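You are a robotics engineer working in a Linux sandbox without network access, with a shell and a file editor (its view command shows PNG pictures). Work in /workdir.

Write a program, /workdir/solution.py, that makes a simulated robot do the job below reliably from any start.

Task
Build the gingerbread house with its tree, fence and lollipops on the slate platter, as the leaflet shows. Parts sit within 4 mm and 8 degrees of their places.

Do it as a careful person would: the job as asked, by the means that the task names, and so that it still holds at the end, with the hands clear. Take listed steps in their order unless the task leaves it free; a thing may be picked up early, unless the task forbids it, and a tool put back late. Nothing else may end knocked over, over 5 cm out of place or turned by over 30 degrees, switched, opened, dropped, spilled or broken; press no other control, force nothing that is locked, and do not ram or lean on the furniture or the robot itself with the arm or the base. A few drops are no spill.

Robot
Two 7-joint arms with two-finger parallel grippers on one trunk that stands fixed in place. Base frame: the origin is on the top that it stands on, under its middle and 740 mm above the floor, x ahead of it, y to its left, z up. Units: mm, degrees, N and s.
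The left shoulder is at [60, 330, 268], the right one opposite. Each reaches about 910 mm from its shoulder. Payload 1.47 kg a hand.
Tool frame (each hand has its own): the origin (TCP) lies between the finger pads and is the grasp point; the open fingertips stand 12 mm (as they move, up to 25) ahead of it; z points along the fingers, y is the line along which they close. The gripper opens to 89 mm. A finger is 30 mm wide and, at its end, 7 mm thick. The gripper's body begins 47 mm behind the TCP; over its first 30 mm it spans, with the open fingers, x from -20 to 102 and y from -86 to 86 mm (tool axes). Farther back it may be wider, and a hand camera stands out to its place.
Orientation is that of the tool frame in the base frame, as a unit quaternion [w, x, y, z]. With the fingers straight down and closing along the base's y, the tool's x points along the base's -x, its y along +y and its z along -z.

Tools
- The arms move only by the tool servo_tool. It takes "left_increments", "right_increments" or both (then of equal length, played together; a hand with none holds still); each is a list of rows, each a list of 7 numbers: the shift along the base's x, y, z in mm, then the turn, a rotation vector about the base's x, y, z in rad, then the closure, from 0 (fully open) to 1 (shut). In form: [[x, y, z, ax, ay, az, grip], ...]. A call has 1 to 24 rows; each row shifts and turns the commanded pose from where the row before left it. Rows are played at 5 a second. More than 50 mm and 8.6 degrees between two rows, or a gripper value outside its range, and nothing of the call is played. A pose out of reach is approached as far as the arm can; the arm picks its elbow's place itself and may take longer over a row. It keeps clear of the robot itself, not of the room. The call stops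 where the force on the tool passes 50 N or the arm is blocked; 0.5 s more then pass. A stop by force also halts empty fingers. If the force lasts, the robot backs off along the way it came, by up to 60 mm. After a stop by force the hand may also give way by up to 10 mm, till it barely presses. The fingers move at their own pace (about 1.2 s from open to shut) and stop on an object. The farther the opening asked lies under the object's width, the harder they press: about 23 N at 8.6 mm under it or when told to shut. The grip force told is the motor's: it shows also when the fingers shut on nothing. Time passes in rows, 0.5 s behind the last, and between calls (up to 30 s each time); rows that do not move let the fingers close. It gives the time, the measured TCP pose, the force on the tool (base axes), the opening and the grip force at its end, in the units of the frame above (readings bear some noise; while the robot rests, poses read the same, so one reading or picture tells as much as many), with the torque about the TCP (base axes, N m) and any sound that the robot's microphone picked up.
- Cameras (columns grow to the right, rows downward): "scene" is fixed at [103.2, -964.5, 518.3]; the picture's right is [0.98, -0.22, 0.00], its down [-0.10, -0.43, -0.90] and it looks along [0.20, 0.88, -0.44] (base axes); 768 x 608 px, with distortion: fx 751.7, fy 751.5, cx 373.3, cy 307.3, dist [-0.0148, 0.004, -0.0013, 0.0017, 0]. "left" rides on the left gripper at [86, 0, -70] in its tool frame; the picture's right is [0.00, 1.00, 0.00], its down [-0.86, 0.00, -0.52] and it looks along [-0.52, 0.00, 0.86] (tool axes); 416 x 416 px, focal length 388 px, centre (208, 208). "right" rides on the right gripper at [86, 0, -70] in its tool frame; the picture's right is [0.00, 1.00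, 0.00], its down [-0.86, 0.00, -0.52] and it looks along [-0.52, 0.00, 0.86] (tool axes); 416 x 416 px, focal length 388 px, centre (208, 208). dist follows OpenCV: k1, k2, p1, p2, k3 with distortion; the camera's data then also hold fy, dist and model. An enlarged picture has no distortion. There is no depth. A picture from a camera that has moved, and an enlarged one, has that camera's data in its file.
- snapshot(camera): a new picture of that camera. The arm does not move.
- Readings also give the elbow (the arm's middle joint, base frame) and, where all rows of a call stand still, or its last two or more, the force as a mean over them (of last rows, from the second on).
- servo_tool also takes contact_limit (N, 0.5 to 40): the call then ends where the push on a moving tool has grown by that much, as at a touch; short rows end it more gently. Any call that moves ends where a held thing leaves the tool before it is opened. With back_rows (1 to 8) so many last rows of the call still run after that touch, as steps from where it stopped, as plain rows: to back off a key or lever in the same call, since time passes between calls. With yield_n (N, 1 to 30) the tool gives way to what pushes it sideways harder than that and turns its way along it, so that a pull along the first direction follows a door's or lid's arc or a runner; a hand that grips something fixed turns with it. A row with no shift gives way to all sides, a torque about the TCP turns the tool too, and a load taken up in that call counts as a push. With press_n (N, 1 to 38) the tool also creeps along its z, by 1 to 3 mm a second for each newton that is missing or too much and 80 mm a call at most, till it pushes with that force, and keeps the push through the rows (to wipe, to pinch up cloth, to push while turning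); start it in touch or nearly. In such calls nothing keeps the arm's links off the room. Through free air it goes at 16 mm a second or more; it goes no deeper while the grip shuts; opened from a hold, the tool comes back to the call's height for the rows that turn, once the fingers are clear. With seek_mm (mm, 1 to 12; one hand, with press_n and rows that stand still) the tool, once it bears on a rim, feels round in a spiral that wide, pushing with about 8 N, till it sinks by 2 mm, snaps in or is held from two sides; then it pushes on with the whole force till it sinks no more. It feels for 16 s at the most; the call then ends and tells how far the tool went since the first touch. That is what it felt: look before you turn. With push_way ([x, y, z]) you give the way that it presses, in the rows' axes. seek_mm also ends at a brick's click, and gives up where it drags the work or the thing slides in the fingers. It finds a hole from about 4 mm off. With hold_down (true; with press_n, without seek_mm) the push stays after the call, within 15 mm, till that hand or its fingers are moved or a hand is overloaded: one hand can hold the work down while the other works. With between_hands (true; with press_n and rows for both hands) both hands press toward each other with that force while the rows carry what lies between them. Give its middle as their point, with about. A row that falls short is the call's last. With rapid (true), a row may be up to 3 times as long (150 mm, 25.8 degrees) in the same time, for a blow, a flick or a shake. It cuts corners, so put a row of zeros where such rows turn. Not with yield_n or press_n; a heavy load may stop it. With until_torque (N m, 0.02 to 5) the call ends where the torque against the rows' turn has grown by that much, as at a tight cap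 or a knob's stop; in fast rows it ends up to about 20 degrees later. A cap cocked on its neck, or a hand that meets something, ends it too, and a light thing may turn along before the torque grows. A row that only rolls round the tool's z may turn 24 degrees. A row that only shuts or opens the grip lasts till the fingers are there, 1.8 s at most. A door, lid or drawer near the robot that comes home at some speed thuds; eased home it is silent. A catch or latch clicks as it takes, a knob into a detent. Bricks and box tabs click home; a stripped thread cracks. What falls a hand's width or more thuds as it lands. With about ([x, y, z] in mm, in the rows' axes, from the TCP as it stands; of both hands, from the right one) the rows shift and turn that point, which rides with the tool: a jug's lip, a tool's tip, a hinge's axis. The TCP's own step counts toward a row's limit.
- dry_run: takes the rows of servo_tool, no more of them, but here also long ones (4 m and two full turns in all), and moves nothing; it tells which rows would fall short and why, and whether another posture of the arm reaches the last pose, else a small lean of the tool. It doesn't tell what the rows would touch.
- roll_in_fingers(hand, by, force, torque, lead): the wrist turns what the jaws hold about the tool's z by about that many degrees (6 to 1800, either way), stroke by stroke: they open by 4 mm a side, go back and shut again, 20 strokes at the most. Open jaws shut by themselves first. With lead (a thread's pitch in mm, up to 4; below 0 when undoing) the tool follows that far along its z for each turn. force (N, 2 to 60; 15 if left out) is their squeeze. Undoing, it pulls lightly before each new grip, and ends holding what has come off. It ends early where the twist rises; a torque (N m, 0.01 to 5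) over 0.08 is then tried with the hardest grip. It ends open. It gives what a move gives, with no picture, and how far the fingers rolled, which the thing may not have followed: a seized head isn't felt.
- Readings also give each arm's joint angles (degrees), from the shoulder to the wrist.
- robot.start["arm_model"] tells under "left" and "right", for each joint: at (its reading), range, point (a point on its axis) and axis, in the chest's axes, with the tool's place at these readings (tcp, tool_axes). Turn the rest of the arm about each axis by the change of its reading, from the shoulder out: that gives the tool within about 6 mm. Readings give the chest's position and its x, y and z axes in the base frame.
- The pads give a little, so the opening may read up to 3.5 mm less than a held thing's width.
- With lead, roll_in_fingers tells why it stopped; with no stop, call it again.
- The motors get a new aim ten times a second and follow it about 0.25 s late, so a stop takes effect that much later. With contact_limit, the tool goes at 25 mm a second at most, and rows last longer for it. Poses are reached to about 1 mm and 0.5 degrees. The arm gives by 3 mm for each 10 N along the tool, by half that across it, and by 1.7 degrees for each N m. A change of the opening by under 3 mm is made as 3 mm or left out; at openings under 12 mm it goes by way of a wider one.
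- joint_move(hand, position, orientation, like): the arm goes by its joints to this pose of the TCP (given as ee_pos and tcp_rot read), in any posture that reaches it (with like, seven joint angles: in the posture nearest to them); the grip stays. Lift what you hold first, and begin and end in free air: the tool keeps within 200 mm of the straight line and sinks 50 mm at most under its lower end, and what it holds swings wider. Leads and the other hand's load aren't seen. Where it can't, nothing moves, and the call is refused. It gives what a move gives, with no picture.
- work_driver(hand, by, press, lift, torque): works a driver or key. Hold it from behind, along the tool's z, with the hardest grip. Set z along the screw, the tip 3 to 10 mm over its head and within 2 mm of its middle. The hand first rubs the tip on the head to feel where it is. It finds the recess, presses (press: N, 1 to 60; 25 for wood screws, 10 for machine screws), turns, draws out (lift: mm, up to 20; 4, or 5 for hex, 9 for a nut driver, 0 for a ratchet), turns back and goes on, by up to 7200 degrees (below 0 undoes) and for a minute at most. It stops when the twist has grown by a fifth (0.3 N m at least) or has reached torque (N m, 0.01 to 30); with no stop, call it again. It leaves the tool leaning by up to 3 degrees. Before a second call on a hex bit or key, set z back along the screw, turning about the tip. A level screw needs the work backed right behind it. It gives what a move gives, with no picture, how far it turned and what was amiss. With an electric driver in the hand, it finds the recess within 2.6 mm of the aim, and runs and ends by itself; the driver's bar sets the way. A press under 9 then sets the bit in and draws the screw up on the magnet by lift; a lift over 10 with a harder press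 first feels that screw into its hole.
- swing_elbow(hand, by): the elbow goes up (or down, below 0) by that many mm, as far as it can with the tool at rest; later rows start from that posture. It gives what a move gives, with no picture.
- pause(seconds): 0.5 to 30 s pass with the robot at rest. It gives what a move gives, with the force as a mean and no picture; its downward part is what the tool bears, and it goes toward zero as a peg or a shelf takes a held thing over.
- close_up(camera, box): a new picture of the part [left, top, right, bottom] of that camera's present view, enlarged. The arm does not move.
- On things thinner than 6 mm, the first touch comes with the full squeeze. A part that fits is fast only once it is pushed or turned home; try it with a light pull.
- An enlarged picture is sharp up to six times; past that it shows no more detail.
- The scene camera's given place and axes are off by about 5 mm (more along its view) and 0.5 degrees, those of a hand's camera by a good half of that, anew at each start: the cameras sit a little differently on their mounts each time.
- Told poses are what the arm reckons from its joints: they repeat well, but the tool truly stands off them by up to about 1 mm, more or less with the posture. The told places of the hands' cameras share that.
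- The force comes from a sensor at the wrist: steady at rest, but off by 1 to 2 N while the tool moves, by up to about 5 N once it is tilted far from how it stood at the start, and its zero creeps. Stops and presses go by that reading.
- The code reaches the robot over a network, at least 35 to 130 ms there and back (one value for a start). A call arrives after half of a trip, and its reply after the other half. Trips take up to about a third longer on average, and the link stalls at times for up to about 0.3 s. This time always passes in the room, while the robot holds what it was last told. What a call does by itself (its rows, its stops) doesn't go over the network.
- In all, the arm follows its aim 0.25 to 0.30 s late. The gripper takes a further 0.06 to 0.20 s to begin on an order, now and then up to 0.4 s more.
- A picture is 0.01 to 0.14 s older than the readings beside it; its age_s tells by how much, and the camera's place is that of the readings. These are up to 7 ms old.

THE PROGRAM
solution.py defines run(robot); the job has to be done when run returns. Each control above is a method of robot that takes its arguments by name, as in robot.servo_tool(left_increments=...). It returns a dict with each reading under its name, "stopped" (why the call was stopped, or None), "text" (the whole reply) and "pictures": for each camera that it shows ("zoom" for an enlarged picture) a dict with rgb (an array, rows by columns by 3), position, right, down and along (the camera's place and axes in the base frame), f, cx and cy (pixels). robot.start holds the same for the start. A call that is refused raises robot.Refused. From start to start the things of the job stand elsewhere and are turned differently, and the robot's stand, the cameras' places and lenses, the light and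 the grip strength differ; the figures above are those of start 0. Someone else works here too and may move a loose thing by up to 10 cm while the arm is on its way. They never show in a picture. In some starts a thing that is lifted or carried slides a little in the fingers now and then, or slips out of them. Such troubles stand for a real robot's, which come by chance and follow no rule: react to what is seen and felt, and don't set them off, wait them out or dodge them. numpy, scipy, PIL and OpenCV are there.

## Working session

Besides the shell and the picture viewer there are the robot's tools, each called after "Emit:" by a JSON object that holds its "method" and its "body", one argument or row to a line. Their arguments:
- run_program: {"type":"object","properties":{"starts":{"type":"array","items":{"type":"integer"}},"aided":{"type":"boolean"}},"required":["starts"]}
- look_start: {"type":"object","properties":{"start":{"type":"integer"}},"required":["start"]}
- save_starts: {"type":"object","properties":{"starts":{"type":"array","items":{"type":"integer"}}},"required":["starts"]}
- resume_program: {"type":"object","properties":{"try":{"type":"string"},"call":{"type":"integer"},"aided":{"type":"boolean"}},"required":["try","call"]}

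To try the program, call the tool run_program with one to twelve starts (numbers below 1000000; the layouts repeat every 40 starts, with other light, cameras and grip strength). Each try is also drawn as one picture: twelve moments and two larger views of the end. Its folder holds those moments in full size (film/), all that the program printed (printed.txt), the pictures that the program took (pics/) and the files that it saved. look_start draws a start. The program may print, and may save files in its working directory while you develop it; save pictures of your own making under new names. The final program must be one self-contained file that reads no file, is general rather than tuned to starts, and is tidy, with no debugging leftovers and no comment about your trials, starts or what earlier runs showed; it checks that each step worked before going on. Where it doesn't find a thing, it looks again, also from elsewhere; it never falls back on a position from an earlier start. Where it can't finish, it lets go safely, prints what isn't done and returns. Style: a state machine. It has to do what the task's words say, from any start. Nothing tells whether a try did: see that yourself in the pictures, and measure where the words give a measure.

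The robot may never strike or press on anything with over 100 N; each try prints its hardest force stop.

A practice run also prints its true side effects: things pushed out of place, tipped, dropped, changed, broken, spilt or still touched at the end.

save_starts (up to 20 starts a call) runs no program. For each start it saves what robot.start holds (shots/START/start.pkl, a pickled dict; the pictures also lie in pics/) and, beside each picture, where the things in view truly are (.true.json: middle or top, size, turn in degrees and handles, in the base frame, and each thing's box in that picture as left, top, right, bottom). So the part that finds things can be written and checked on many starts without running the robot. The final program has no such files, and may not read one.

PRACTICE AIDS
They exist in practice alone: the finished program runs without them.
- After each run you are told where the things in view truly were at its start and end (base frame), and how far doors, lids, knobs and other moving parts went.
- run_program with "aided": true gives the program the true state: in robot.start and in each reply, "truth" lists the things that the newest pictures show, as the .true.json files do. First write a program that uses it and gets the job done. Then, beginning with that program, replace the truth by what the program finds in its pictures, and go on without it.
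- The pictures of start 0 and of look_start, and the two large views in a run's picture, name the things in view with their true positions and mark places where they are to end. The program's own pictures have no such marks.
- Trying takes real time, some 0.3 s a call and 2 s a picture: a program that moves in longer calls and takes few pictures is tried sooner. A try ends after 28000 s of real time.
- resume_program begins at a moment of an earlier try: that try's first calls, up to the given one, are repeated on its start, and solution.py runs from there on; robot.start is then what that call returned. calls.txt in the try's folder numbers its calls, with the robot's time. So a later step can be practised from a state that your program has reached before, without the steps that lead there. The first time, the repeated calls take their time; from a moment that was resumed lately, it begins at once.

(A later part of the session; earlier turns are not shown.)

```bash
cd /workdir/dev; cat src/03_arm.py src/04_scene.py src/05_rig.py
```

```text
# ----------------------------------------------------------------------------- the arms

FULL_OPENING = 89.0
POINTING_DOWN = turn(Y, 180)
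CAMERA_MOUNT = shift(86, 0, -70) @ turn(Y, -31.2) @ turn(Z, 90)


def tip_reach(opening):
    """How far the fingertips stand ahead of the TCP."""
    return np.sqrt(55.0 ** 2 - (opening / 2 - 8.5) ** 2) - 30.05


def hand_spheres(opening):
    """Spheres (x, y, z, radius) in the tool frame that fill the hand; the fingers come first."""
    half, tip = opening / 2, tip_reach(opening)
    rows = []
    for s in (-1, 1):
        rows += [(x, s * (half + 3.5), tip - z, 3.5) for x in (-11.5, -4, 4, 11.5) for z in (3.5, 10.5)]
        rows += [(x, s * (half + 6.5), tip - z, 6.5) for x in (-8.5, 0, 8.5) for z in (18, 28, 38)]
    for s in (-1, 1):
        rows += [(x, s * (half + y), tip - z, 8) for x in (-7, 7) for y, z in ((10, 45), (24, 60))]
        rows += [(0, s * (0.8 * half + 43), -45 - 0.4 * half, 12)]
        rows += [(0, s * 27, -67, 26), (0, s * 22, -100, 31), (0, s * 12, -132, 38)]
    rows += [(0, 0, -67, 26), (0, 0, -170, 43), (0, 0, -210, 43), (0, 0, -250, 45)]
    rows += [(-46, 0, -103, 25), (62, 0, -107, 10), (93, 0, -82, 23)]
    return np.array(rows, float)


FINGER_SPHERES = 34


def place_spheres(pose, spheres):
    return np.column_stack([apply(pose, spheres[:, :3]), spheres[:, 3]])


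def sphere_gap(a, b):
    """The least gap between two sets of spheres, for each leading index of a."""
    d = np.linalg.norm(a[..., :, None, :3] - b[..., None, :, :3], axis=-1)
    return (d - a[..., :, None, 3] - b[..., None, :, 3]).min((-1, -2))


class Arm:
    """Kinematics and state of one arm."""

    def __init__(self, start, side):
        model = start["arm_model"][side]
        chest = frame(np.array(start["chest axes"]).T, start["chest position"])
        self.side = side
        self.zero = np.array(model["at"], float)
        self.limits = np.array(model["range"], float)
        self.limits[1, 0] = -75            # the upper arm is not to lean far back
        self.limits[5, 0] = 8              # nor the wrist to straighten and flip over
        self.points = apply(chest, model["point"])
        self.axes = unit(np.array(model["axis"]) @ chest[:3, :3].T)
        self.rest = chest @ frame(Rotation.from_matrix(np.array(model["tool_axes"]).T).as_matrix(), model["tcp"])
        self.shoulder = self.points[0]
        shoulder, _, top, elbow, wrist = self.points[:5]
        back = self.axes[4] * np.sign(dot(self.axes[4], elbow - wrist))
        self.body = [(1, shoulder + s * 40 * self.axes[1], 54) for s in (-1, 1)]
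        self.body += [(2, shoulder + (top - shoulder) * k, 56) for k in (0.25, 0.5, 0.75)]
        self.body += [(2, elbow + s * 35 * self.axes[3], 54) for s in (-1, 1)]
        self.body += [(3, wrist + back * d, r) for d, r in ((310, 52), (240, 50), (170, 46), (100, 46))]
        self.body += [(4, wrist + s * 25 * self.axes[5], 46) for s in (-1, 1)]
        self.column = np.array([(*shoulder[:2], z, 54) for z in range(0, 270, 30)], float)
        self.correction = np.eye(4)        # the true camera in the frame of the told one
        self.calibrated = False
        self.closure = 0.0
        self.shunned = []                  # postures that led to trouble
        self.held = None                   # the thing in the fingers
        self.grip = None                   # and its pose in the tool frame
        self.read(start)

    def read(self, reply):
        w, x, y, z = reply[self.side + "_tcp_rot"]
        self.tool = frame(Rotation.from_quat([x, y, z, w]).as_matrix(), reply[self.side + "_ee_pos"])
        self.joints = np.array(reply[self.side + "_joint angles"], float)
        self.opening = float(np.clip(reply[self.side + "_width"], 0, FULL_OPENING))
        self.squeeze = reply[self.side + "_finger_force"]
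        if self.held is not None:
            self.held.pose = self.tool @ self.grip

    def hold(self, thing):
        """Notes that a thing is in the fingers, at its present pose."""
        thing.ride(None)
        self.held, self.grip = thing, inverse(self.tool) @ thing.pose

    def pads(self):
        """The tool's axes between the ends of the finger pads."""
        return self.tool @ shift(z=tip_reach(self.opening) - 8)

    def links(self, postures):
        """How each of the seven links is displaced from the model's posture."""
        pose, out = np.tile(np.eye(4), (len(postures), 1, 1)), []
        for i in range(7):
            step = np.tile(np.eye(4), (len(postures), 1, 1))
            step[:, :3, :3] = spin(self.axes[i], np.radians(postures[:, i] - self.zero[i]))
            step[:, :3, 3] = self.points[i] - step[:, :3, :3] @ self.points[i]
            pose = pose @ step
            out.append(pose)
        return out

    def tool_at(self, posture):
        return self.links(posture[None])[6][0] @ self.rest

    def spheres(self, postures, hand):
        """The links' spheres and the given spheres of the tool frame, at each posture."""
        links = self.links(postures)
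        body = np.stack([links[i] @ np.append(p, 1) for i, p, _ in self.body], axis=1)
        body[..., 3] = [r for _, _, r in self.body]
        tools = links[6] @ self.rest
        centres = hand[:, :3] @ tools[:, :3, :3].transpose(0, 2, 1) + tools[:, None, :3, 3]
        radii = np.broadcast_to(hand[:, 3:], (len(postures), len(hand), 1))
        return body, np.concatenate([centres, radii], axis=-1)

    def load(self):
        """The spheres of the hand and of what it holds, in the tool frame."""
        spheres = hand_spheres(self.opening)
        if self.held is None:
            return spheres
        return np.vstack([spheres, place_spheres(self.grip, self.held.model.spheres())])

    def volume(self, load=np.zeros((0, 4)), posture=None):
        """The spheres of the whole arm, with the given ones of the tool frame."""
        body, hand = self.spheres((self.joints if posture is None else posture)[None], load)
        return np.vstack([self.column, body[0], hand[0]])

    def postures(self, tool):
        """All postures that reach a tool pose, for last-joint angles a degree apart."""
        a, s, w0, e0 = self.axes, self.shoulder, self.points[4], self.points[3]
        last = np.arange(self.limits[6, 0] + 5, self.limits[6, 1] - 4)
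        whole = tool @ inverse(self.rest)
        wrist_turn = whole[:3, :3] @ spin(a[6], -np.radians(last - self.zero[6]))
        reach = wrist_turn @ (w0 - self.points[6]) + apply(whole, self.points[6]) - s
        upper, fore = s - e0, w0 - e0
        cosine = (dot(upper, upper) + dot(fore, fore) - dot(reach, reach)) \
            / (2 * np.linalg.norm(upper) * np.linalg.norm(fore))
        inner = angle_about(a[3], upper, fore)
        bend = np.sign(inner) * np.arccos(np.clip(cosine, -1, 1)) - inner
        elbow_turn = spin(a[3], bend)
        u0, f0 = unit(elbow_turn @ fore - upper), elbow_turn @ a[4]
        u, sixth = unit(reach), wrist_turn @ a[5]
        cone = dot(u0, f0)[:, None]
        across = sixth - dot(sixth, u)[:, None] * u
        share = -cone * dot(sixth, u)[:, None] / np.maximum(np.linalg.norm(across, axis=1, keepdims=True), 1e-9)
        remainder = 1 - cone ** 2 - share ** 2
        possible = (np.abs(cosine) < 0.96) & (remainder[:, 0] > 0)

        def basis(first, second):
            third = unit(np.cross(first, second))
            return np.stack([first, np.cross(third, first), third], axis=-1)

        found = []
        for side, flip in itertools.product((-1, 1), repeat=2):
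            f = cone * u + share * unit(across) + side * np.sqrt(np.abs(remainder)) * np.cross(u, unit(across))
            arm_turn = basis(u, f) @ basis(u0, f0).transpose(0, 2, 1)
            third = arm_turn @ a[2]
            second = flip * unit(np.cross(a[0], third))
            first = angle_about(a[0], a[1], second)
            change = [first, angle_about(second, spin(a[0], first) @ a[2], third),
                      angle_about(third, second, arm_turn @ a[1]), bend,
                      angle_about(f, arm_turn @ elbow_turn @ a[5], sixth),
                      angle_about(sixth, f, wrist_turn @ a[6]) - angle_about(a[5], a[4], a[6])]
            q = np.column_stack([np.degrees(change).T + self.zero[:6], last])
            middle = self.limits.mean(1)
            found.append(((q - middle + 180) % 360 - 180 + middle)[possible])
        q = np.vstack(found)
        return q[((q > self.limits[:, 0] + 3) & (q < self.limits[:, 1] - 3)).all(1)]

    def follow(self, posture, tool):
        """The posture that the arm comes to from this one at a nearby tool pose, or None."""
        for _ in range(12):
            links = np.array(self.links(posture[None]))[:, 0]
            now = links[6] @ self.rest
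            error = np.concatenate([(tool - now)[:3, 3] / 300, rotation_vector(now, tool)])
            if np.abs(error).max() < 1e-3:
                return posture if (np.abs(posture - self.limits.mean(1)) < np.ptp(self.limits, axis=1) / 2 - 2).all() else None
            axes = dot(links[:, :3, :3], self.axes[:, None])
            points = dot(links[:, :3, :3], self.points[:, None]) + links[:, :3, 3]
            effect = np.hstack([np.cross(axes, now[:3, 3] - points) / 300, axes])
            step = effect @ np.linalg.solve(effect.T @ effect + 2e-3 * np.eye(6), error)
            posture = posture + np.degrees(step) * min(1, 0.3 / np.abs(step).max())
        return None

    def awkwardness(self, q):
        """Small for an arm with its elbow up and its joints well within their ranges."""
        spare = np.minimum(q - self.limits[:, 0], self.limits[:, 1] - q)
        spare[:, 3] = np.minimum(2 * spare[:, 3], q[:, 3] - 35)
        return ((np.maximum(25 - spare, 0) / 15) ** 2).sum(1) + (q[:, 2] / 70) ** 2 + (q[:, 4] / 110) ** 2 \
            + (q[:, 1] * np.sin(np.radians(q[:, 2])) / 35) ** 2

    def reluctance(self, q):
        """The cost of postures: their awkwardness, and more near those that led to trouble."""
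        return self.awkwardness(q) + sum(4.0 * (np.abs(q - posture).max(1) < 12) for posture in self.shunned)


# ----------------------------------------------------------------------------- the room


class Thing:
    """Something on the table, with the pose it was last seen at. It moves with its base, if it has one."""

    def __init__(self, kind, pose, base=None):
        self.kind, self.model, self.base = kind, MODELS[kind], base
        self.pose = pose
        self.step = None    # the step that it serves, once it is in its place

    @property
    def pose(self):
        return self.offset if self.base is None else self.base.pose @ self.offset

    @pose.setter
    def pose(self, pose):
        self.offset = pose if self.base is None else inverse(self.base.pose) @ pose

    def ride(self, base):
        pose, self.base = self.pose, base
        self.pose = pose

    @property
    def middle(self):
        return apply(self.pose, (self.model.low + self.model.high) / 2)

    def distance(self, points):
        """Signed distance of points from the thing; from far away, that from its bounds."""
        p = apply(inverse(self.pose), points)
        d = np.linalg.norm(np.maximum(np.maximum(self.model.low - p, p - self.model.high), 0), axis=-1)
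        near = d < 90
        if near.any():
            d[near] = self.model.distance(p[near])
        return d


def covered(part, things):
    """Whether a part that is in its place rests on this one."""
    points = apply(part.pose, np.vstack(list(part.model.edges.values()))[:, :3])
    path = np.vstack([points + height * Z for height in (4, 7, 12)])
    return any(thing.distance(path).min() < -1.5 for thing in things if thing.step and thing is not part)


def fingers(tool, opening):
    return [Thing("finger", tool @ turn(Z, a) @ shift(0, opening / 2, tip_reach(opening))) for a in (0, 180)]


ROOM = {"x": (-150, 700), "y": (-800, 510), "z": (0, 900)}
TRAVEL_MARGIN = 20.0


def room_gap(spheres, things):
    """For each sphere, the gap to the table, the room's bounds and the things."""
    low, high = np.array(list(ROOM.values()), float).T
    centres = spheres[..., :3]
    d = np.minimum(centres - low, high - centres).min(-1)
    for thing in things:
        d = np.minimum(d, thing.distance(centres))
    return d - spheres[..., 3]


def hand_slack(tool, opening, things):
    """How much room the hand has beyond what it needs: little at the fingers, more behind."""
    d = room_gap(place_spheres(tool, hand_spheres(opening)), things)
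    return d[:FINGER_SPHERES].min() - 0.3, d[FINGER_SPHERES:].min() - 4


def arm_gap(arm, postures, load, things, others):
    """At each posture, how much room the links have, and the arm beyond what the robot keeps from itself."""
    body, hand = arm.spheres(postures, load)
    links = room_gap(body[:, 2:], things).min(1) - 10
    root = np.concatenate([np.tile(arm.column, (len(postures), 1, 1)), body[:, :4]], axis=1)
    own = np.minimum(sphere_gap(hand, root) - 26, sphere_gap(body[:, 10:], root) - 31)
    other = np.minimum(sphere_gap(hand, others) - 45, sphere_gap(body, others) - 25)
    return np.min([links, own, other], axis=0)


def plan_reach(arm, tools, opening, things, others):
    """The cost and first posture of a straight run through tool poses, or None."""
    stops = [tools[0]]
    for a, b in zip(tools, tools[1:]):
        count = int(np.ceil(max(gap(a, b)[0] / 25, gap(a, b)[1] / 10, 1)))
        stops += [blend(a, b, (i + 1) / count) for i in range(count)]
    fingers = body = 20.0
    for tool in stops[::-1]:
        slack = hand_slack(tool, opening, things)
        fingers, body = min(fingers, slack[0]), min(body, slack[1])
        if min(fingers, body) < 0:
            return None
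    load = hand_spheres(opening)
    options = arm.postures(tools[-1])
    options = options[np.argsort(arm.awkwardness(options))]
    options = options[arm.awkwardness(options) < 9][::4][:40]
    if not len(options):
        return None
    room = arm_gap(arm, options, load, things, others)
    costs = np.where(room < 0, np.inf, arm.reluctance(options) + 2 * np.maximum(1 - room / 20, 0))
    if not np.isfinite(costs.min()):
        return None
    chain = [options[np.argmin(costs)]]
    for tool in stops[-2::-1]:
        chain.append(arm.follow(chain[-1], tool))
        if chain[-1] is None:
            return None
    chain = np.array(chain)
    if arm_gap(arm, chain, load, things, others).min() < 0:
        return None
    return max(costs.min(), arm.reluctance(chain).max()) + 1.5 * (1 - body / 20), chain[-1]


def plan_route(arm, goal, things, others, detour=0):
    """Postures that lead clear of everything from where the arm is to the goal, or None.

    Each detour above 1 gives another, roundabout route.
    """
    start, load = arm.joints, arm.load()

    def gaps(postures):
        hand = arm.spheres(postures, load)[1]
        least = np.minimum(room_gap(hand, things).min(1), arm_gap(arm, postures, load, things, others) + 15)
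        return least, hand[:, 0, :3]

    end_gaps, ends = gaps(np.array([start, goal]))

    def clear(a, b):
        """The margin may shrink toward the route's ends, to what there is."""
        least, tips = gaps(np.linspace(a, b, int(np.abs(b - a).max() / 2.5) + 2))
        allowed = end_gaps - 2 + 0.12 * np.linalg.norm(tips[:, None] - ends, axis=-1)
        return (least >= np.minimum(allowed.min(1), TRAVEL_MARGIN)).all()

    def shortened(route):
        if detour > 1:
            return route[1:]
        kept, i = [], 0
        while i < len(route) - 1:
            i = next(j for j in range(len(route) - 1, i, -1) if j == i + 1 or clear(route[i], route[j]))
            kept.append(route[i])
        return kept

    if end_gaps[1] < 0:
        return None
    if detour < 2 and clear(start, goal):
        return [goal]
    tools = [arm.tool_at(q) for q in (start, goal)]
    for height in min(tool[2, 3] for tool in tools) + np.array([25, 50, 75, 100, 135, 180, 240] * (detour < 2)):
        vias = [arm.follow(q, moved(tool, max(height - tool[2, 3], 0) * Z)) for q, tool in zip((start, goal), tools)]
        if all(q is not None for q in vias) and clear(*vias) and clear(start, vias[0]) and clear(vias[1], goal):
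            return shortened([start, *vias, goal])
    random = np.random.default_rng(detour)
    trees = [[[start]], [[goal]]]
    for _ in range(150):
        aim = start + (goal - start) * random.uniform() + random.normal(size=7) * (30, 20, 10, 25, 20, 25, 25)
        aim = np.clip(aim - (0, 12, 0, 0, 0, -10, 0), arm.limits[:, 0] + 10, arm.limits[:, 1] - 10)
        grown = []
        for tree in trees:
            branch = min(tree, key=lambda b: np.linalg.norm((b[-1] - aim)[:6]))
            for share in (1.0, 0.4):
                step = branch[-1] + share * (aim - branch[-1])
                if clear(branch[-1], step):
                    tree.append(branch + [step])
                    grown += [tree[-1]] * (share == 1.0)
                    break
        if len(grown) == 2:
            return shortened(grown[0] + grown[1][-2::-1])
    return None
# ----------------------------------------------------------------------------- motion


class Trouble(Exception):
    """A step did not work."""


class NoWay(Trouble):
    """An arm can't get where it is to go."""


PARKED = {"left": shift(360, 380, 400) @ turn(Z, 170) @ POINTING_DOWN,
          "right": shift(300, -520, 400) @ turn(Z, 170) @ POINTING_DOWN}
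SLACK_GRIP = 1.0    # a lesser squeeze means that the fingers are empty
MAX_ROWS = 24


class Rig:
    """The robot's controls, with the state of both arms kept up to date."""

    def __init__(self, robot):
        self.robot = robot
        self.arms = {side: Arm(robot.start, side) for side in ("left", "right")}
        self.parking, self.parked_volume = {}, {}
        for side, arm in self.arms.items():
            options = arm.postures(PARKED[side])
            self.parking[side] = options[np.argmin(arm.awkwardness(options))]
            self.parked_volume[side] = arm.volume(hand_spheres(FULL_OPENING), self.parking[side])

    @property
    def holder(self):
        """The arm that holds a part, or None."""
        return next((arm for arm in self.arms.values() if arm.held is not None), None)

    def other(self, arm):
        return self.arms["left" if arm.side == "right" else "right"]

    def other_volume(self, arm, parked=False):
        other = self.other(arm)
        return self.parked_volume[other.side] if parked else other.volume(other.load())

    def call(self, control, **arguments):
        try:
            reply = getattr(self.robot, control)(**arguments)
        except self.robot.Refused as refusal:
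            raise NoWay(f"{control} was refused: {refusal}")
        for arm in self.arms.values():
            arm.read(reply)
        if self.holder and self.holder.squeeze < SLACK_GRIP:
            raise Trouble("the part has left the fingers")
        return reply["stopped"]

    def rest(self, seconds=0.8):
        self.call("pause", seconds=seconds)

    def jaws(self, arm, opening):
        arm.closure = float(np.clip(1 - opening / FULL_OPENING, 0, 1))
        self.call("servo_tool", **{arm.side + "_increments": [[0, 0, 0, 0, 0, 0, arm.closure]]})

    def glide(self, arm, tools, pace=25.0, **options):
        """Straight moves through tool poses, at most pace mm a row. Tells why it stopped, or None."""
        rows = []
        for a, b in zip([arm.tool, *tools], tools):
            distance, angle = gap(a, b)
            count = int(np.ceil(max(distance / pace, angle / 7.5, 1)))
            step = np.concatenate([b[:3, 3] - a[:3, 3], rotation_vector(a, b)]) / count
            rows += [step.tolist() + [arm.closure]] * count
        for first in range(0, len(rows), MAX_ROWS):
            stopped = self.call("servo_tool", **{arm.side + "_increments": rows[first:first + MAX_ROWS]}, **options)
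            if stopped:
                return stopped
        return None

    def move(self, arm, tools, pace=25.0):
        """Like glide, through free air."""
        stopped = self.glide(arm, tools, pace)
        if stopped or gap(arm.tool, tools[-1])[0] > 6:
            raise Trouble(f"the {arm.side} arm fell short: {stopped}")

    def swing(self, arm, posture):
        """A move by the joints, in halves where the tool would stray far from a straight line."""
        tips = np.array([arm.tool_at(q)[:3, 3] for q in np.linspace(arm.joints, posture, 9)])
        astray = np.linalg.norm(tips - np.linspace(tips[0], tips[-1], 9), axis=1).max()
        if astray > 120 or tips[:, 2].min() < min(tips[0, 2], tips[-1, 2]) - 25:
            self.swing(arm, (arm.joints + posture) / 2)
        tool = arm.tool_at(posture)
        x, y, z, w = Rotation.from_matrix(tool[:3, :3]).as_quat().tolist()
        stopped = self.call("joint_move", hand=arm.side, position=tool[:3, 3].tolist(),
                            orientation=[w, x, y, z], like=posture.tolist())
        if stopped:
            raise Trouble(f"the {arm.side} arm was stopped: {stopped}")

    def travel(self, arm, posture, things):
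        """Brings an arm to a posture, clear of everything."""
        for detour in range(4):
            route = plan_route(arm, posture, things, self.other_volume(arm), detour)
            if route is None:
                break
            try:
                for stop in route:
                    if np.abs(stop - arm.joints).max() > 1:
                        self.swing(arm, stop)
                    if np.abs(stop - arm.joints).max() > 15:
                        raise NoWay("the arm chose another posture")
                return
            except NoWay:
                continue
        arm.shunned.append(posture)
        raise NoWay(f"no free way for the {arm.side} arm")

    def park(self, arm, things):
        """Takes an arm out of the way; the other one goes first where it bars the way."""
        other = self.other(arm)
        if np.abs(arm.joints - self.parking[arm.side]).max() > 8:
            try:
                self.travel(arm, self.parking[arm.side], things)
            except NoWay:
                self.travel(other, self.parking[other.side], things)
                self.travel(arm, self.parking[arm.side], things)
```

```bash
cd /workdir/dev; cat src/06_view.py src/07_fit.py
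```

```text
# ----------------------------------------------------------------------------- views

PICTURE_SIZE = 416
FOCAL_LENGTH = 388.0


def camera_pose(picture):
    axes = np.column_stack([picture["right"], picture["down"], picture["along"]])
    return frame(Rotation.from_matrix(axes).as_matrix(), picture["position"])


def aiming(target, distance, azimuth, elevation):
    """The tool pose whose camera looks at a target, heading along azimuth and down by elevation."""
    looking_ahead = frame(np.column_stack([Y, Z, X]))
    camera = shift(*target) @ turn(Z, azimuth) @ turn(Y, elevation) @ shift(-distance) @ looking_ahead
    return camera @ inverse(CAMERA_MOUNT)


class View:
    """A picture, the pose of its camera and the parts of the robot that may hide things in it."""

    def __init__(self, picture, arm, arms):
        self.rgb = cv2.GaussianBlur(picture["rgb"].astype(np.float32), (0, 0), 0.5)
        self.f, self.centre = picture["f"], np.array([picture["cx"], picture["cy"]]) - 0.5
        self.shades = np.array(shades(self.rgb))
        self.table = np.median(self.shades[:, ::4, ::4], axis=(1, 2))
        self.arm = arm
        self.robot = np.vstack([a.volume(hand_spheres(a.opening)[FINGER_SPHERES:]) for a in arms])
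        self.fingers = [finger for a in arms for finger in fingers(a.tool, a.opening)]
        self.told = camera_pose(picture)
        self.pose = self.told @ arm.correction

    def project(self, points):
        p = apply(inverse(self.pose), points)
        return self.centre + self.f * p[..., :2] / np.maximum(p[..., 2:], 1.0)

    def colours(self, points):
        """The picture's colours at points, given in rows and columns."""
        return cv2.remap(self.rgb, self.project(points).astype(np.float32), None, cv2.INTER_LINEAR,
                         borderMode=cv2.BORDER_REPLICATE)

    def frames(self, pixels, border=3):
        return ((pixels > border) & (pixels < PICTURE_SIZE - 1 - border)).all(-1)


def strikes(origins, ways, lengths, things):
    """Which rays run into one of the things."""
    struck = np.zeros(len(origins), bool)
    for thing in things:
        p, d = apply(inverse(thing.pose), origins), ways @ thing.pose[:3, :3]
        ends = (np.array([thing.model.low, thing.model.high])[:, None] - p) / np.where(np.abs(d) < 1e-6, 1e-6, d)
        first, last = np.maximum(ends.min(0).max(1), 1.0), np.minimum(ends.max(0).min(1), lengths)
        rays = np.flatnonzero((first < last) & ~struck)
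        if len(rays):
            t = np.linspace(first[rays], last[rays], min(int((last - first)[rays].max() / 2.5) + 3, 40))
            struck[rays] = (thing.model.distance(p[rays] + t[..., None] * d[rays]) < -0.45).any(0)
    return struck


def hidden(eye, points, things, robot):
    """Which points the things or the robot's spheres hide from an eye."""
    ways, lengths = unit(eye - points), np.linalg.norm(eye - points, axis=1)
    robot = robot[np.linalg.norm(robot[:, :3] - eye, axis=1) > robot[:, 3] + 5]
    offsets = robot[:, :3] - points[:, None]
    along = np.clip(dot(offsets, ways[:, None]), 0, lengths[:, None])
    behind = (np.linalg.norm(offsets - along[..., None] * ways[:, None], axis=-1) < robot[:, 3]).any(1)
    return behind | strikes(points, ways, lengths, things)


def plan_view(arm, points, options, things, others, screens):
    """The cost and posture of the (cost, tool pose) option that best shows the points past the screening spheres."""
    load, best = arm.load(), (np.inf, None)
    for cost, tool in sorted(options, key=lambda option: option[0]):
        if cost >= best[0]:
            break
        hand = place_spheres(tool, load)
        if room_gap(hand, things).min() < TRAVEL_MARGIN or sphere_gap(hand, others) < TRAVEL_MARGIN:
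            continue
        eye = (tool @ CAMERA_MOUNT)[:3, 3]
        cost += 6 * hidden(eye, points, things, np.vstack([hand, screens])).mean()
        postures = arm.postures(tool)[::3] if cost < best[0] else []
        if len(postures):
            costs = cost + 0.3 * arm.reluctance(postures) + np.abs(postures - arm.joints).sum(1) / 600
            postures, costs = postures[np.argsort(costs)[:30]], np.sort(costs)[:30]
            free = np.flatnonzero(arm_gap(arm, postures, load, things, others) > 10)
            if len(free) and costs[free[0]] < best[0] - 0.05 and plan_route(arm, postures[free[0]], things, others):
                best = costs[free[0]], postures[free[0]]
    return best


# ----------------------------------------------------------------------------- fitting models to views


def ramp(value, zero, one):
    return np.clip((value - zero) / (one - zero), 0, 1)


def shades(rgb):
    """Brightness, redness and yellowness of colours, as logarithms."""
    r, g, b = np.moveaxis(np.log(rgb + 6), -1, 0)
    return (r + g + b) / 3, r - g, g - b


def boundary(colour, inner, outer):
    """How well two shades, just inside and just outside an outline, suit a thing of this colour."""
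    (light, red, yellow), (light_out, red_out, yellow_out) = inner, outer
    if colour == "biscuit":
        return ramp(red, 0.42, 0.62) * ramp(red - red_out, 0.08, 0.35)
    if colour == "candy":
        return ramp(red, 0.65, 0.95) * ramp(red - red_out, 0.15, 0.5)
    if colour == "wood":
        return ramp(red, 0.12, 0.24) * ramp(red, 0.95, 0.75) * ramp(red + yellow - red_out - yellow_out, 0.03, 0.2)
    if colour == "gumdrop":
        return ramp(red, -0.15, -0.4) * ramp(red_out - red, 0.1, 0.4)
    if colour == "slate":
        return ramp(red + yellow, 0.35, 0.1) * ramp(light_out - light, 0.3, 0.8) * ramp(red_out + yellow_out, 0.0, 0.15)
    plain = ramp(np.abs(red) + np.abs(yellow), 0.55, 0.3)
    on_dark = plain * ramp(light - light_out, 0.15, 0.6)
    cooler = plain * ramp(red_out + yellow_out - red - yellow, 0.06, 0.22)
    on_wood = cooler * ramp(light - light_out, -1.1, -0.6)
    shaded = 0.8 * ramp(np.abs(red) + np.abs(yellow), 0.85, 0.6) * ramp(light_out - light, 0.1, 0.3) \
        * ramp(light_out - light, 2.0, 1.4)
    return {"icing": on_dark, "paper": on_wood, "white": np.max([on_dark, on_wood, shaded], axis=0)}[colour]


def outline(edges, pose, eye):
    """The points of a model's edges that lie on its outline from an eye, and their outward normals."""
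    centres = apply(pose, edges[:, :3])
    across = np.cross(edges[:, 3:6] @ pose[:3, :3].T, unit(eye - centres))
    facing = dot(unit(across), edges[:, 6:9] @ pose[:3, :3].T)
    sharp = np.linalg.norm(across, axis=1) > 0.25
    points, normals = [], []
    for sign in (-1, 1):
        keep = sharp & (sign * facing >= edges[:, 9] - 0.02)
        normals.append(sign * unit(across[keep]))
        points.append(centres[keep] + edges[keep, 10:] * normals[-1])
    return np.vstack(points), np.vstack(normals)


def open_outline(view, thing, colour, things):
    """The part of a thing's outline that a view shows against something of another colour."""
    eye = view.pose[:3, 3]
    points, normals = outline(thing.model.edges[colour], thing.pose, eye)
    keep = view.frames(view.project(points), 6)
    points, normals = points[keep], normals[keep]
    beside = points + 0.8 * normals
    keep = ~hidden(eye, beside, things + view.fingers, view.robot)
    if colour == "biscuit":
        biscuits = [t for t in things if colour in t.model.edges]
        keep &= ~strikes(beside + 0.7 * normals, unit(beside - eye), np.full(len(points), 500.0), biscuits)
    return points[keep], normals[keep]


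def edge_offsets(view, colour, points, normals, reach):
    """How far out along its normal each outline point is really seen, and how surely."""
    pixel = np.median(np.linalg.norm(points - view.pose[:3, 3], axis=1)) / view.f
    step = max(pixel / 2, 0.15)
    count = int(reach / step) + 5
    offsets = step * np.arange(-count, count + 1)
    line = view.colours(points[:, None] + offsets[:, None] * normals[:, None])
    inner, outer = (line[:, :-8] + line[:, 1:-7]) / 2, (line[:, 7:-1] + line[:, 8:]) / 2
    slope = np.maximum(dot(line[:, 5:-3] - line[:, 3:-5], unit(outer - inner)), 0)
    suits = boundary(colour, shades(inner), shades(outer))
    peaks = (slope[:, 1:-1] >= slope[:, :-2]) & (slope[:, 1:-1] > slope[:, 2:])
    nearness = np.exp(-0.5 * (offsets[5:-5] / reach) ** 2)
    merit = peaks * suits[:, 1:-1] * slope[:, 1:-1] ** 0.3 * nearness
    rows, best = np.arange(len(points)), merit.argmax(1) + 1
    before, at, after = (slope[rows, best + i] for i in (-1, 0, 1))
    fraction = np.clip(0.5 * (after - before) / np.maximum(2 * at - before - after, 1e-6), -0.5, 0.5)
    return offsets[best + 4] + step * fraction, suits[rows, best] * (merit.max(1) > 0), pixel


def displaced(pose, centre, axes, change):
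    """A pose shifted along and turned about axes through a centre."""
    rotation = Rotation.from_rotvec(axes @ change[3:]).as_matrix()
    return frame(rotation @ pose[:3, :3], centre + rotation @ (pose[:3, 3] - centre) + axes @ change[:3])


class Doubt:
    """How far a pose may be off, along and about axes through a centre (by default its origin)."""

    def __init__(self, shifts, turns, axes=np.eye(3), centre=None):
        self.axes, self.centre = axes, centre
        self.spread = np.concatenate([np.broadcast_to(shifts, 3), np.radians(np.broadcast_to(turns, 3))])

    def effect(self, points, normals, centre):
        return np.hstack([normals @ self.axes, np.cross(points - centre, normals) @ self.axes])


RESTING = Doubt((8, 8, 0.2), (0.1, 0.1, 6))
FREE = Doubt(8, 12)
ARM_PLAY = Doubt(0.6, 0.1)
NO_PLAY = Doubt(0.01, 0.01)
MOUNT_PLAY = Doubt(2.5, 0.35)
GOOD_MATCH = 0.5
SURE_MATCH = 0.7


class Fit:
    """Moves the doubted things till their outlines meet the edges in the views.

    match: for each, the share of its open outline that met an edge; seen: that outline's point count.
    With calibrate, the cameras' mounts are corrected too.
    """

    def __init__(self, views, doubts, things, reach=6.0, play=ARM_PLAY, calibrate=False):
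        self.views, self.doubts, self.play = views, doubts, play
        self.things = [*doubts, *(t for t in things if t not in doubts)]
        self.mounts = {view.arm: view.arm.correction for view in views}
        self.anchors = {thing: (thing.pose, thing.pose[:3, 3] if doubt.centre is None else doubt.centre)
                        for thing, doubt in doubts.items()}
        unknowns = {**doubts, **dict.fromkeys(views, play),
                    **dict.fromkeys(self.mounts, MOUNT_PLAY if calibrate else NO_PLAY)}
        self.slots = {key: slice(6 * i, 6 * i + 6) for i, key in enumerate(unknowns)}
        self.prior = np.concatenate([doubt.spread for doubt in unknowns.values()]) ** -2.0
        self.change = np.zeros(len(self.prior))
        self.update()
        for span in (reach, reach, 0.6 * reach, 0.4 * reach, 1.5, 1.5):
            self.improve(max(span, 1.5))
        for view in views:
            if calibrate:
                view.arm.correction, view.arm.calibrated = self.mount(view.arm), True
            view.pose = view.told @ view.arm.correction

    def mount(self, arm):
        return self.mounts[arm] @ displaced(np.eye(4), np.zeros(3), np.eye(3), self.change[self.slots[arm]])

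    def update(self):
        for thing, (pose, centre) in self.anchors.items():
            thing.pose = displaced(pose, centre, self.doubts[thing].axes, self.change[self.slots[thing]])
        for view in self.views:
            pose = view.told @ self.mount(view.arm)
            view.pose = displaced(pose, pose[:3, 3], np.eye(3), self.change[self.slots[view]])

    def improve(self, reach):
        """One round: finds the edges near the outlines and solves for the changes, robustly."""
        found = [(np.zeros((0, len(self.prior))), *np.zeros((4, 0)))]
        for view, (number, thing) in itertools.product(self.views, enumerate(self.doubts)):
            for colour in thing.model.edges:
                points, normals = open_outline(view, thing, colour, self.things)
                if len(points):
                    offsets, sureness, pixel = edge_offsets(view, colour, points, normals, reach)
                    eye, effect = view.pose[:3, 3], np.zeros((len(points), len(self.prior)))
                    effect[:, self.slots[thing]] = self.doubts[thing].effect(points, normals, self.anchors[thing][1])
                    effect[:, self.slots[view]] = -self.play.effect(points, normals, eye)
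                    effect[:, self.slots[view.arm]] = -Doubt(1, 1, view.pose[:3, :3]).effect(points, normals, eye)
                    found.append((effect, offsets, sureness, np.full(len(points), 0.35 + 0.4 * pixel),
                                  np.full(len(points), number)))
        effect, offsets, sureness, noise, owner = map(np.concatenate, zip(*found))
        step = np.zeros(len(self.prior))
        for tolerance in np.array([1.0, 0.5, 0.3, 0.2]) * reach:
            misses = (offsets - effect @ step) / np.maximum(noise, tolerance)
            weighted = effect.T * (sureness / (1 + misses ** 2) ** 2 / (2 * noise) ** 2)
            information = weighted @ effect + np.diag(self.prior)
            step = np.linalg.solve(information, weighted @ offsets - self.prior * self.change)
        self.change += step
        self.update()
        met = (sureness > 0.2) & (np.abs(offsets - effect @ step) < 1.5 * noise)
        self.seen = {thing: int((owner == i).sum()) for i, thing in enumerate(self.doubts)}
        self.match = {thing: met[owner == i].sum() / (self.seen[thing] + 3) for i, thing in enumerate(self.doubts)}
        self.poses = {thing: thing.pose for thing in self.doubts}


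def best_fit(views, doubts, things, part, guesses):
    """Fits the doubted things from several guesses at the part's pose; the best fit stays."""
    def merit(fit):
        return (fit.match[part] - 0.3) * fit.seen[part]

    before, best = {thing: thing.pose for thing in doubts}, None
    for guess in guesses:
        for thing, pose in {**before, part: guess}.items():
            thing.pose = pose
        fit = Fit(views, doubts, things)
        if best is None or merit(fit) > merit(best) + 3:
            best = fit
        if best.match[part] > SURE_MATCH:
            break
    for thing, pose in best.poses.items():
        thing.pose = pose
    return best


def aim_stem(views, lollipop, ways, things, trust=0.0):
    """Turns a lollipop about its ball till its stem lies the likeliest of the ways.

    Tells how many mm more of the stem the views show that way than any clearly different way.
    The way that it lay before is credited with trust mm.
    """
    ball, others = lollipop.pose[:3, 3], [thing for thing in things if thing is not lollipop]
    stems = ball + ways[:, None] * np.arange(BALL_RADIUS + 2, STEM_LENGTH - 1)[:, None]
    stem = -lollipop.pose[:3, 2]
    shown = trust * ramp(angle_between(ways, stem), 8, 0)
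    for view in views:
        eye = view.pose[:3, 3]
        across = unit(np.cross(ways, eye - ball))[:, None]
        flanks = [boundary("white", *(shades(view.colours(stems + side * out * across)) for out in (1.2, 3.3)))
                  for side in (-1, 1)]
        screens = np.vstack([view.robot, (*ball, BALL_RADIUS)])
        clear = ~hidden(eye, stems.reshape(-1, 3), others + view.fingers, screens).reshape(len(ways), -1)
        foreshortening = np.linalg.norm(np.cross(ways, unit(eye - ball)), axis=1)
        shown += foreshortening * (clear * view.frames(view.project(stems)) * (np.minimum(*flanks) - 0.15)).sum(1)
    best = ways[np.argmax(shown)]
    lollipop.pose = frame(turn(np.cross(stem, best), angle_between(stem, best))[:3, :3] @ lollipop.pose[:3, :3], ball)
    return shown.max() - shown[angle_between(ways, best) > 8].max(initial=0)


def fit_held(views, arm, doubts, things, trust=0.0):
    """Fits what a hand holds, which may have slid and swung between the pads. Tells whether that is sure."""
    part, pads = arm.held, arm.pads()
    axes, centre = pads[:3, :3], pads[:3, 3]
    slips = [np.eye(4), turn(Y, -10), turn(Y, 10), shift(z=7), shift(-7), shift(7)]
    if part.kind != "lollipop":
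        slips += [turn(Y, side * swing) for swing in (20, 32, 45, 60) for side in (-1, 1)]
    fit = best_fit(views, {**doubts, part: Doubt((3, 1, 4), (2, 5, 3), axes, centre)}, things, part,
                   [pads @ slip @ inverse(pads) @ part.pose for slip in slips])
    if part.kind == "lollipop":
        part.pose = frame((arm.tool @ arm.grip)[:3, :3], part.pose[:3, 3])
        ways = [axes @ turn(Y, swing)[:3, :3] @ unit(side * Y - arm.grip[:3, 2])
                for swing in range(-45, 46) for side in np.linspace(-0.06, 0.06, 5)]
        if aim_stem(views, part, np.array(ways), things, trust) < 3.5:
            return False
        fit = Fit(views, {**doubts, part: Doubt(1, (1.5, 3, 1.5), axes)}, things, 1.5)
    return min(fit.match.values()) > GOOD_MATCH
```

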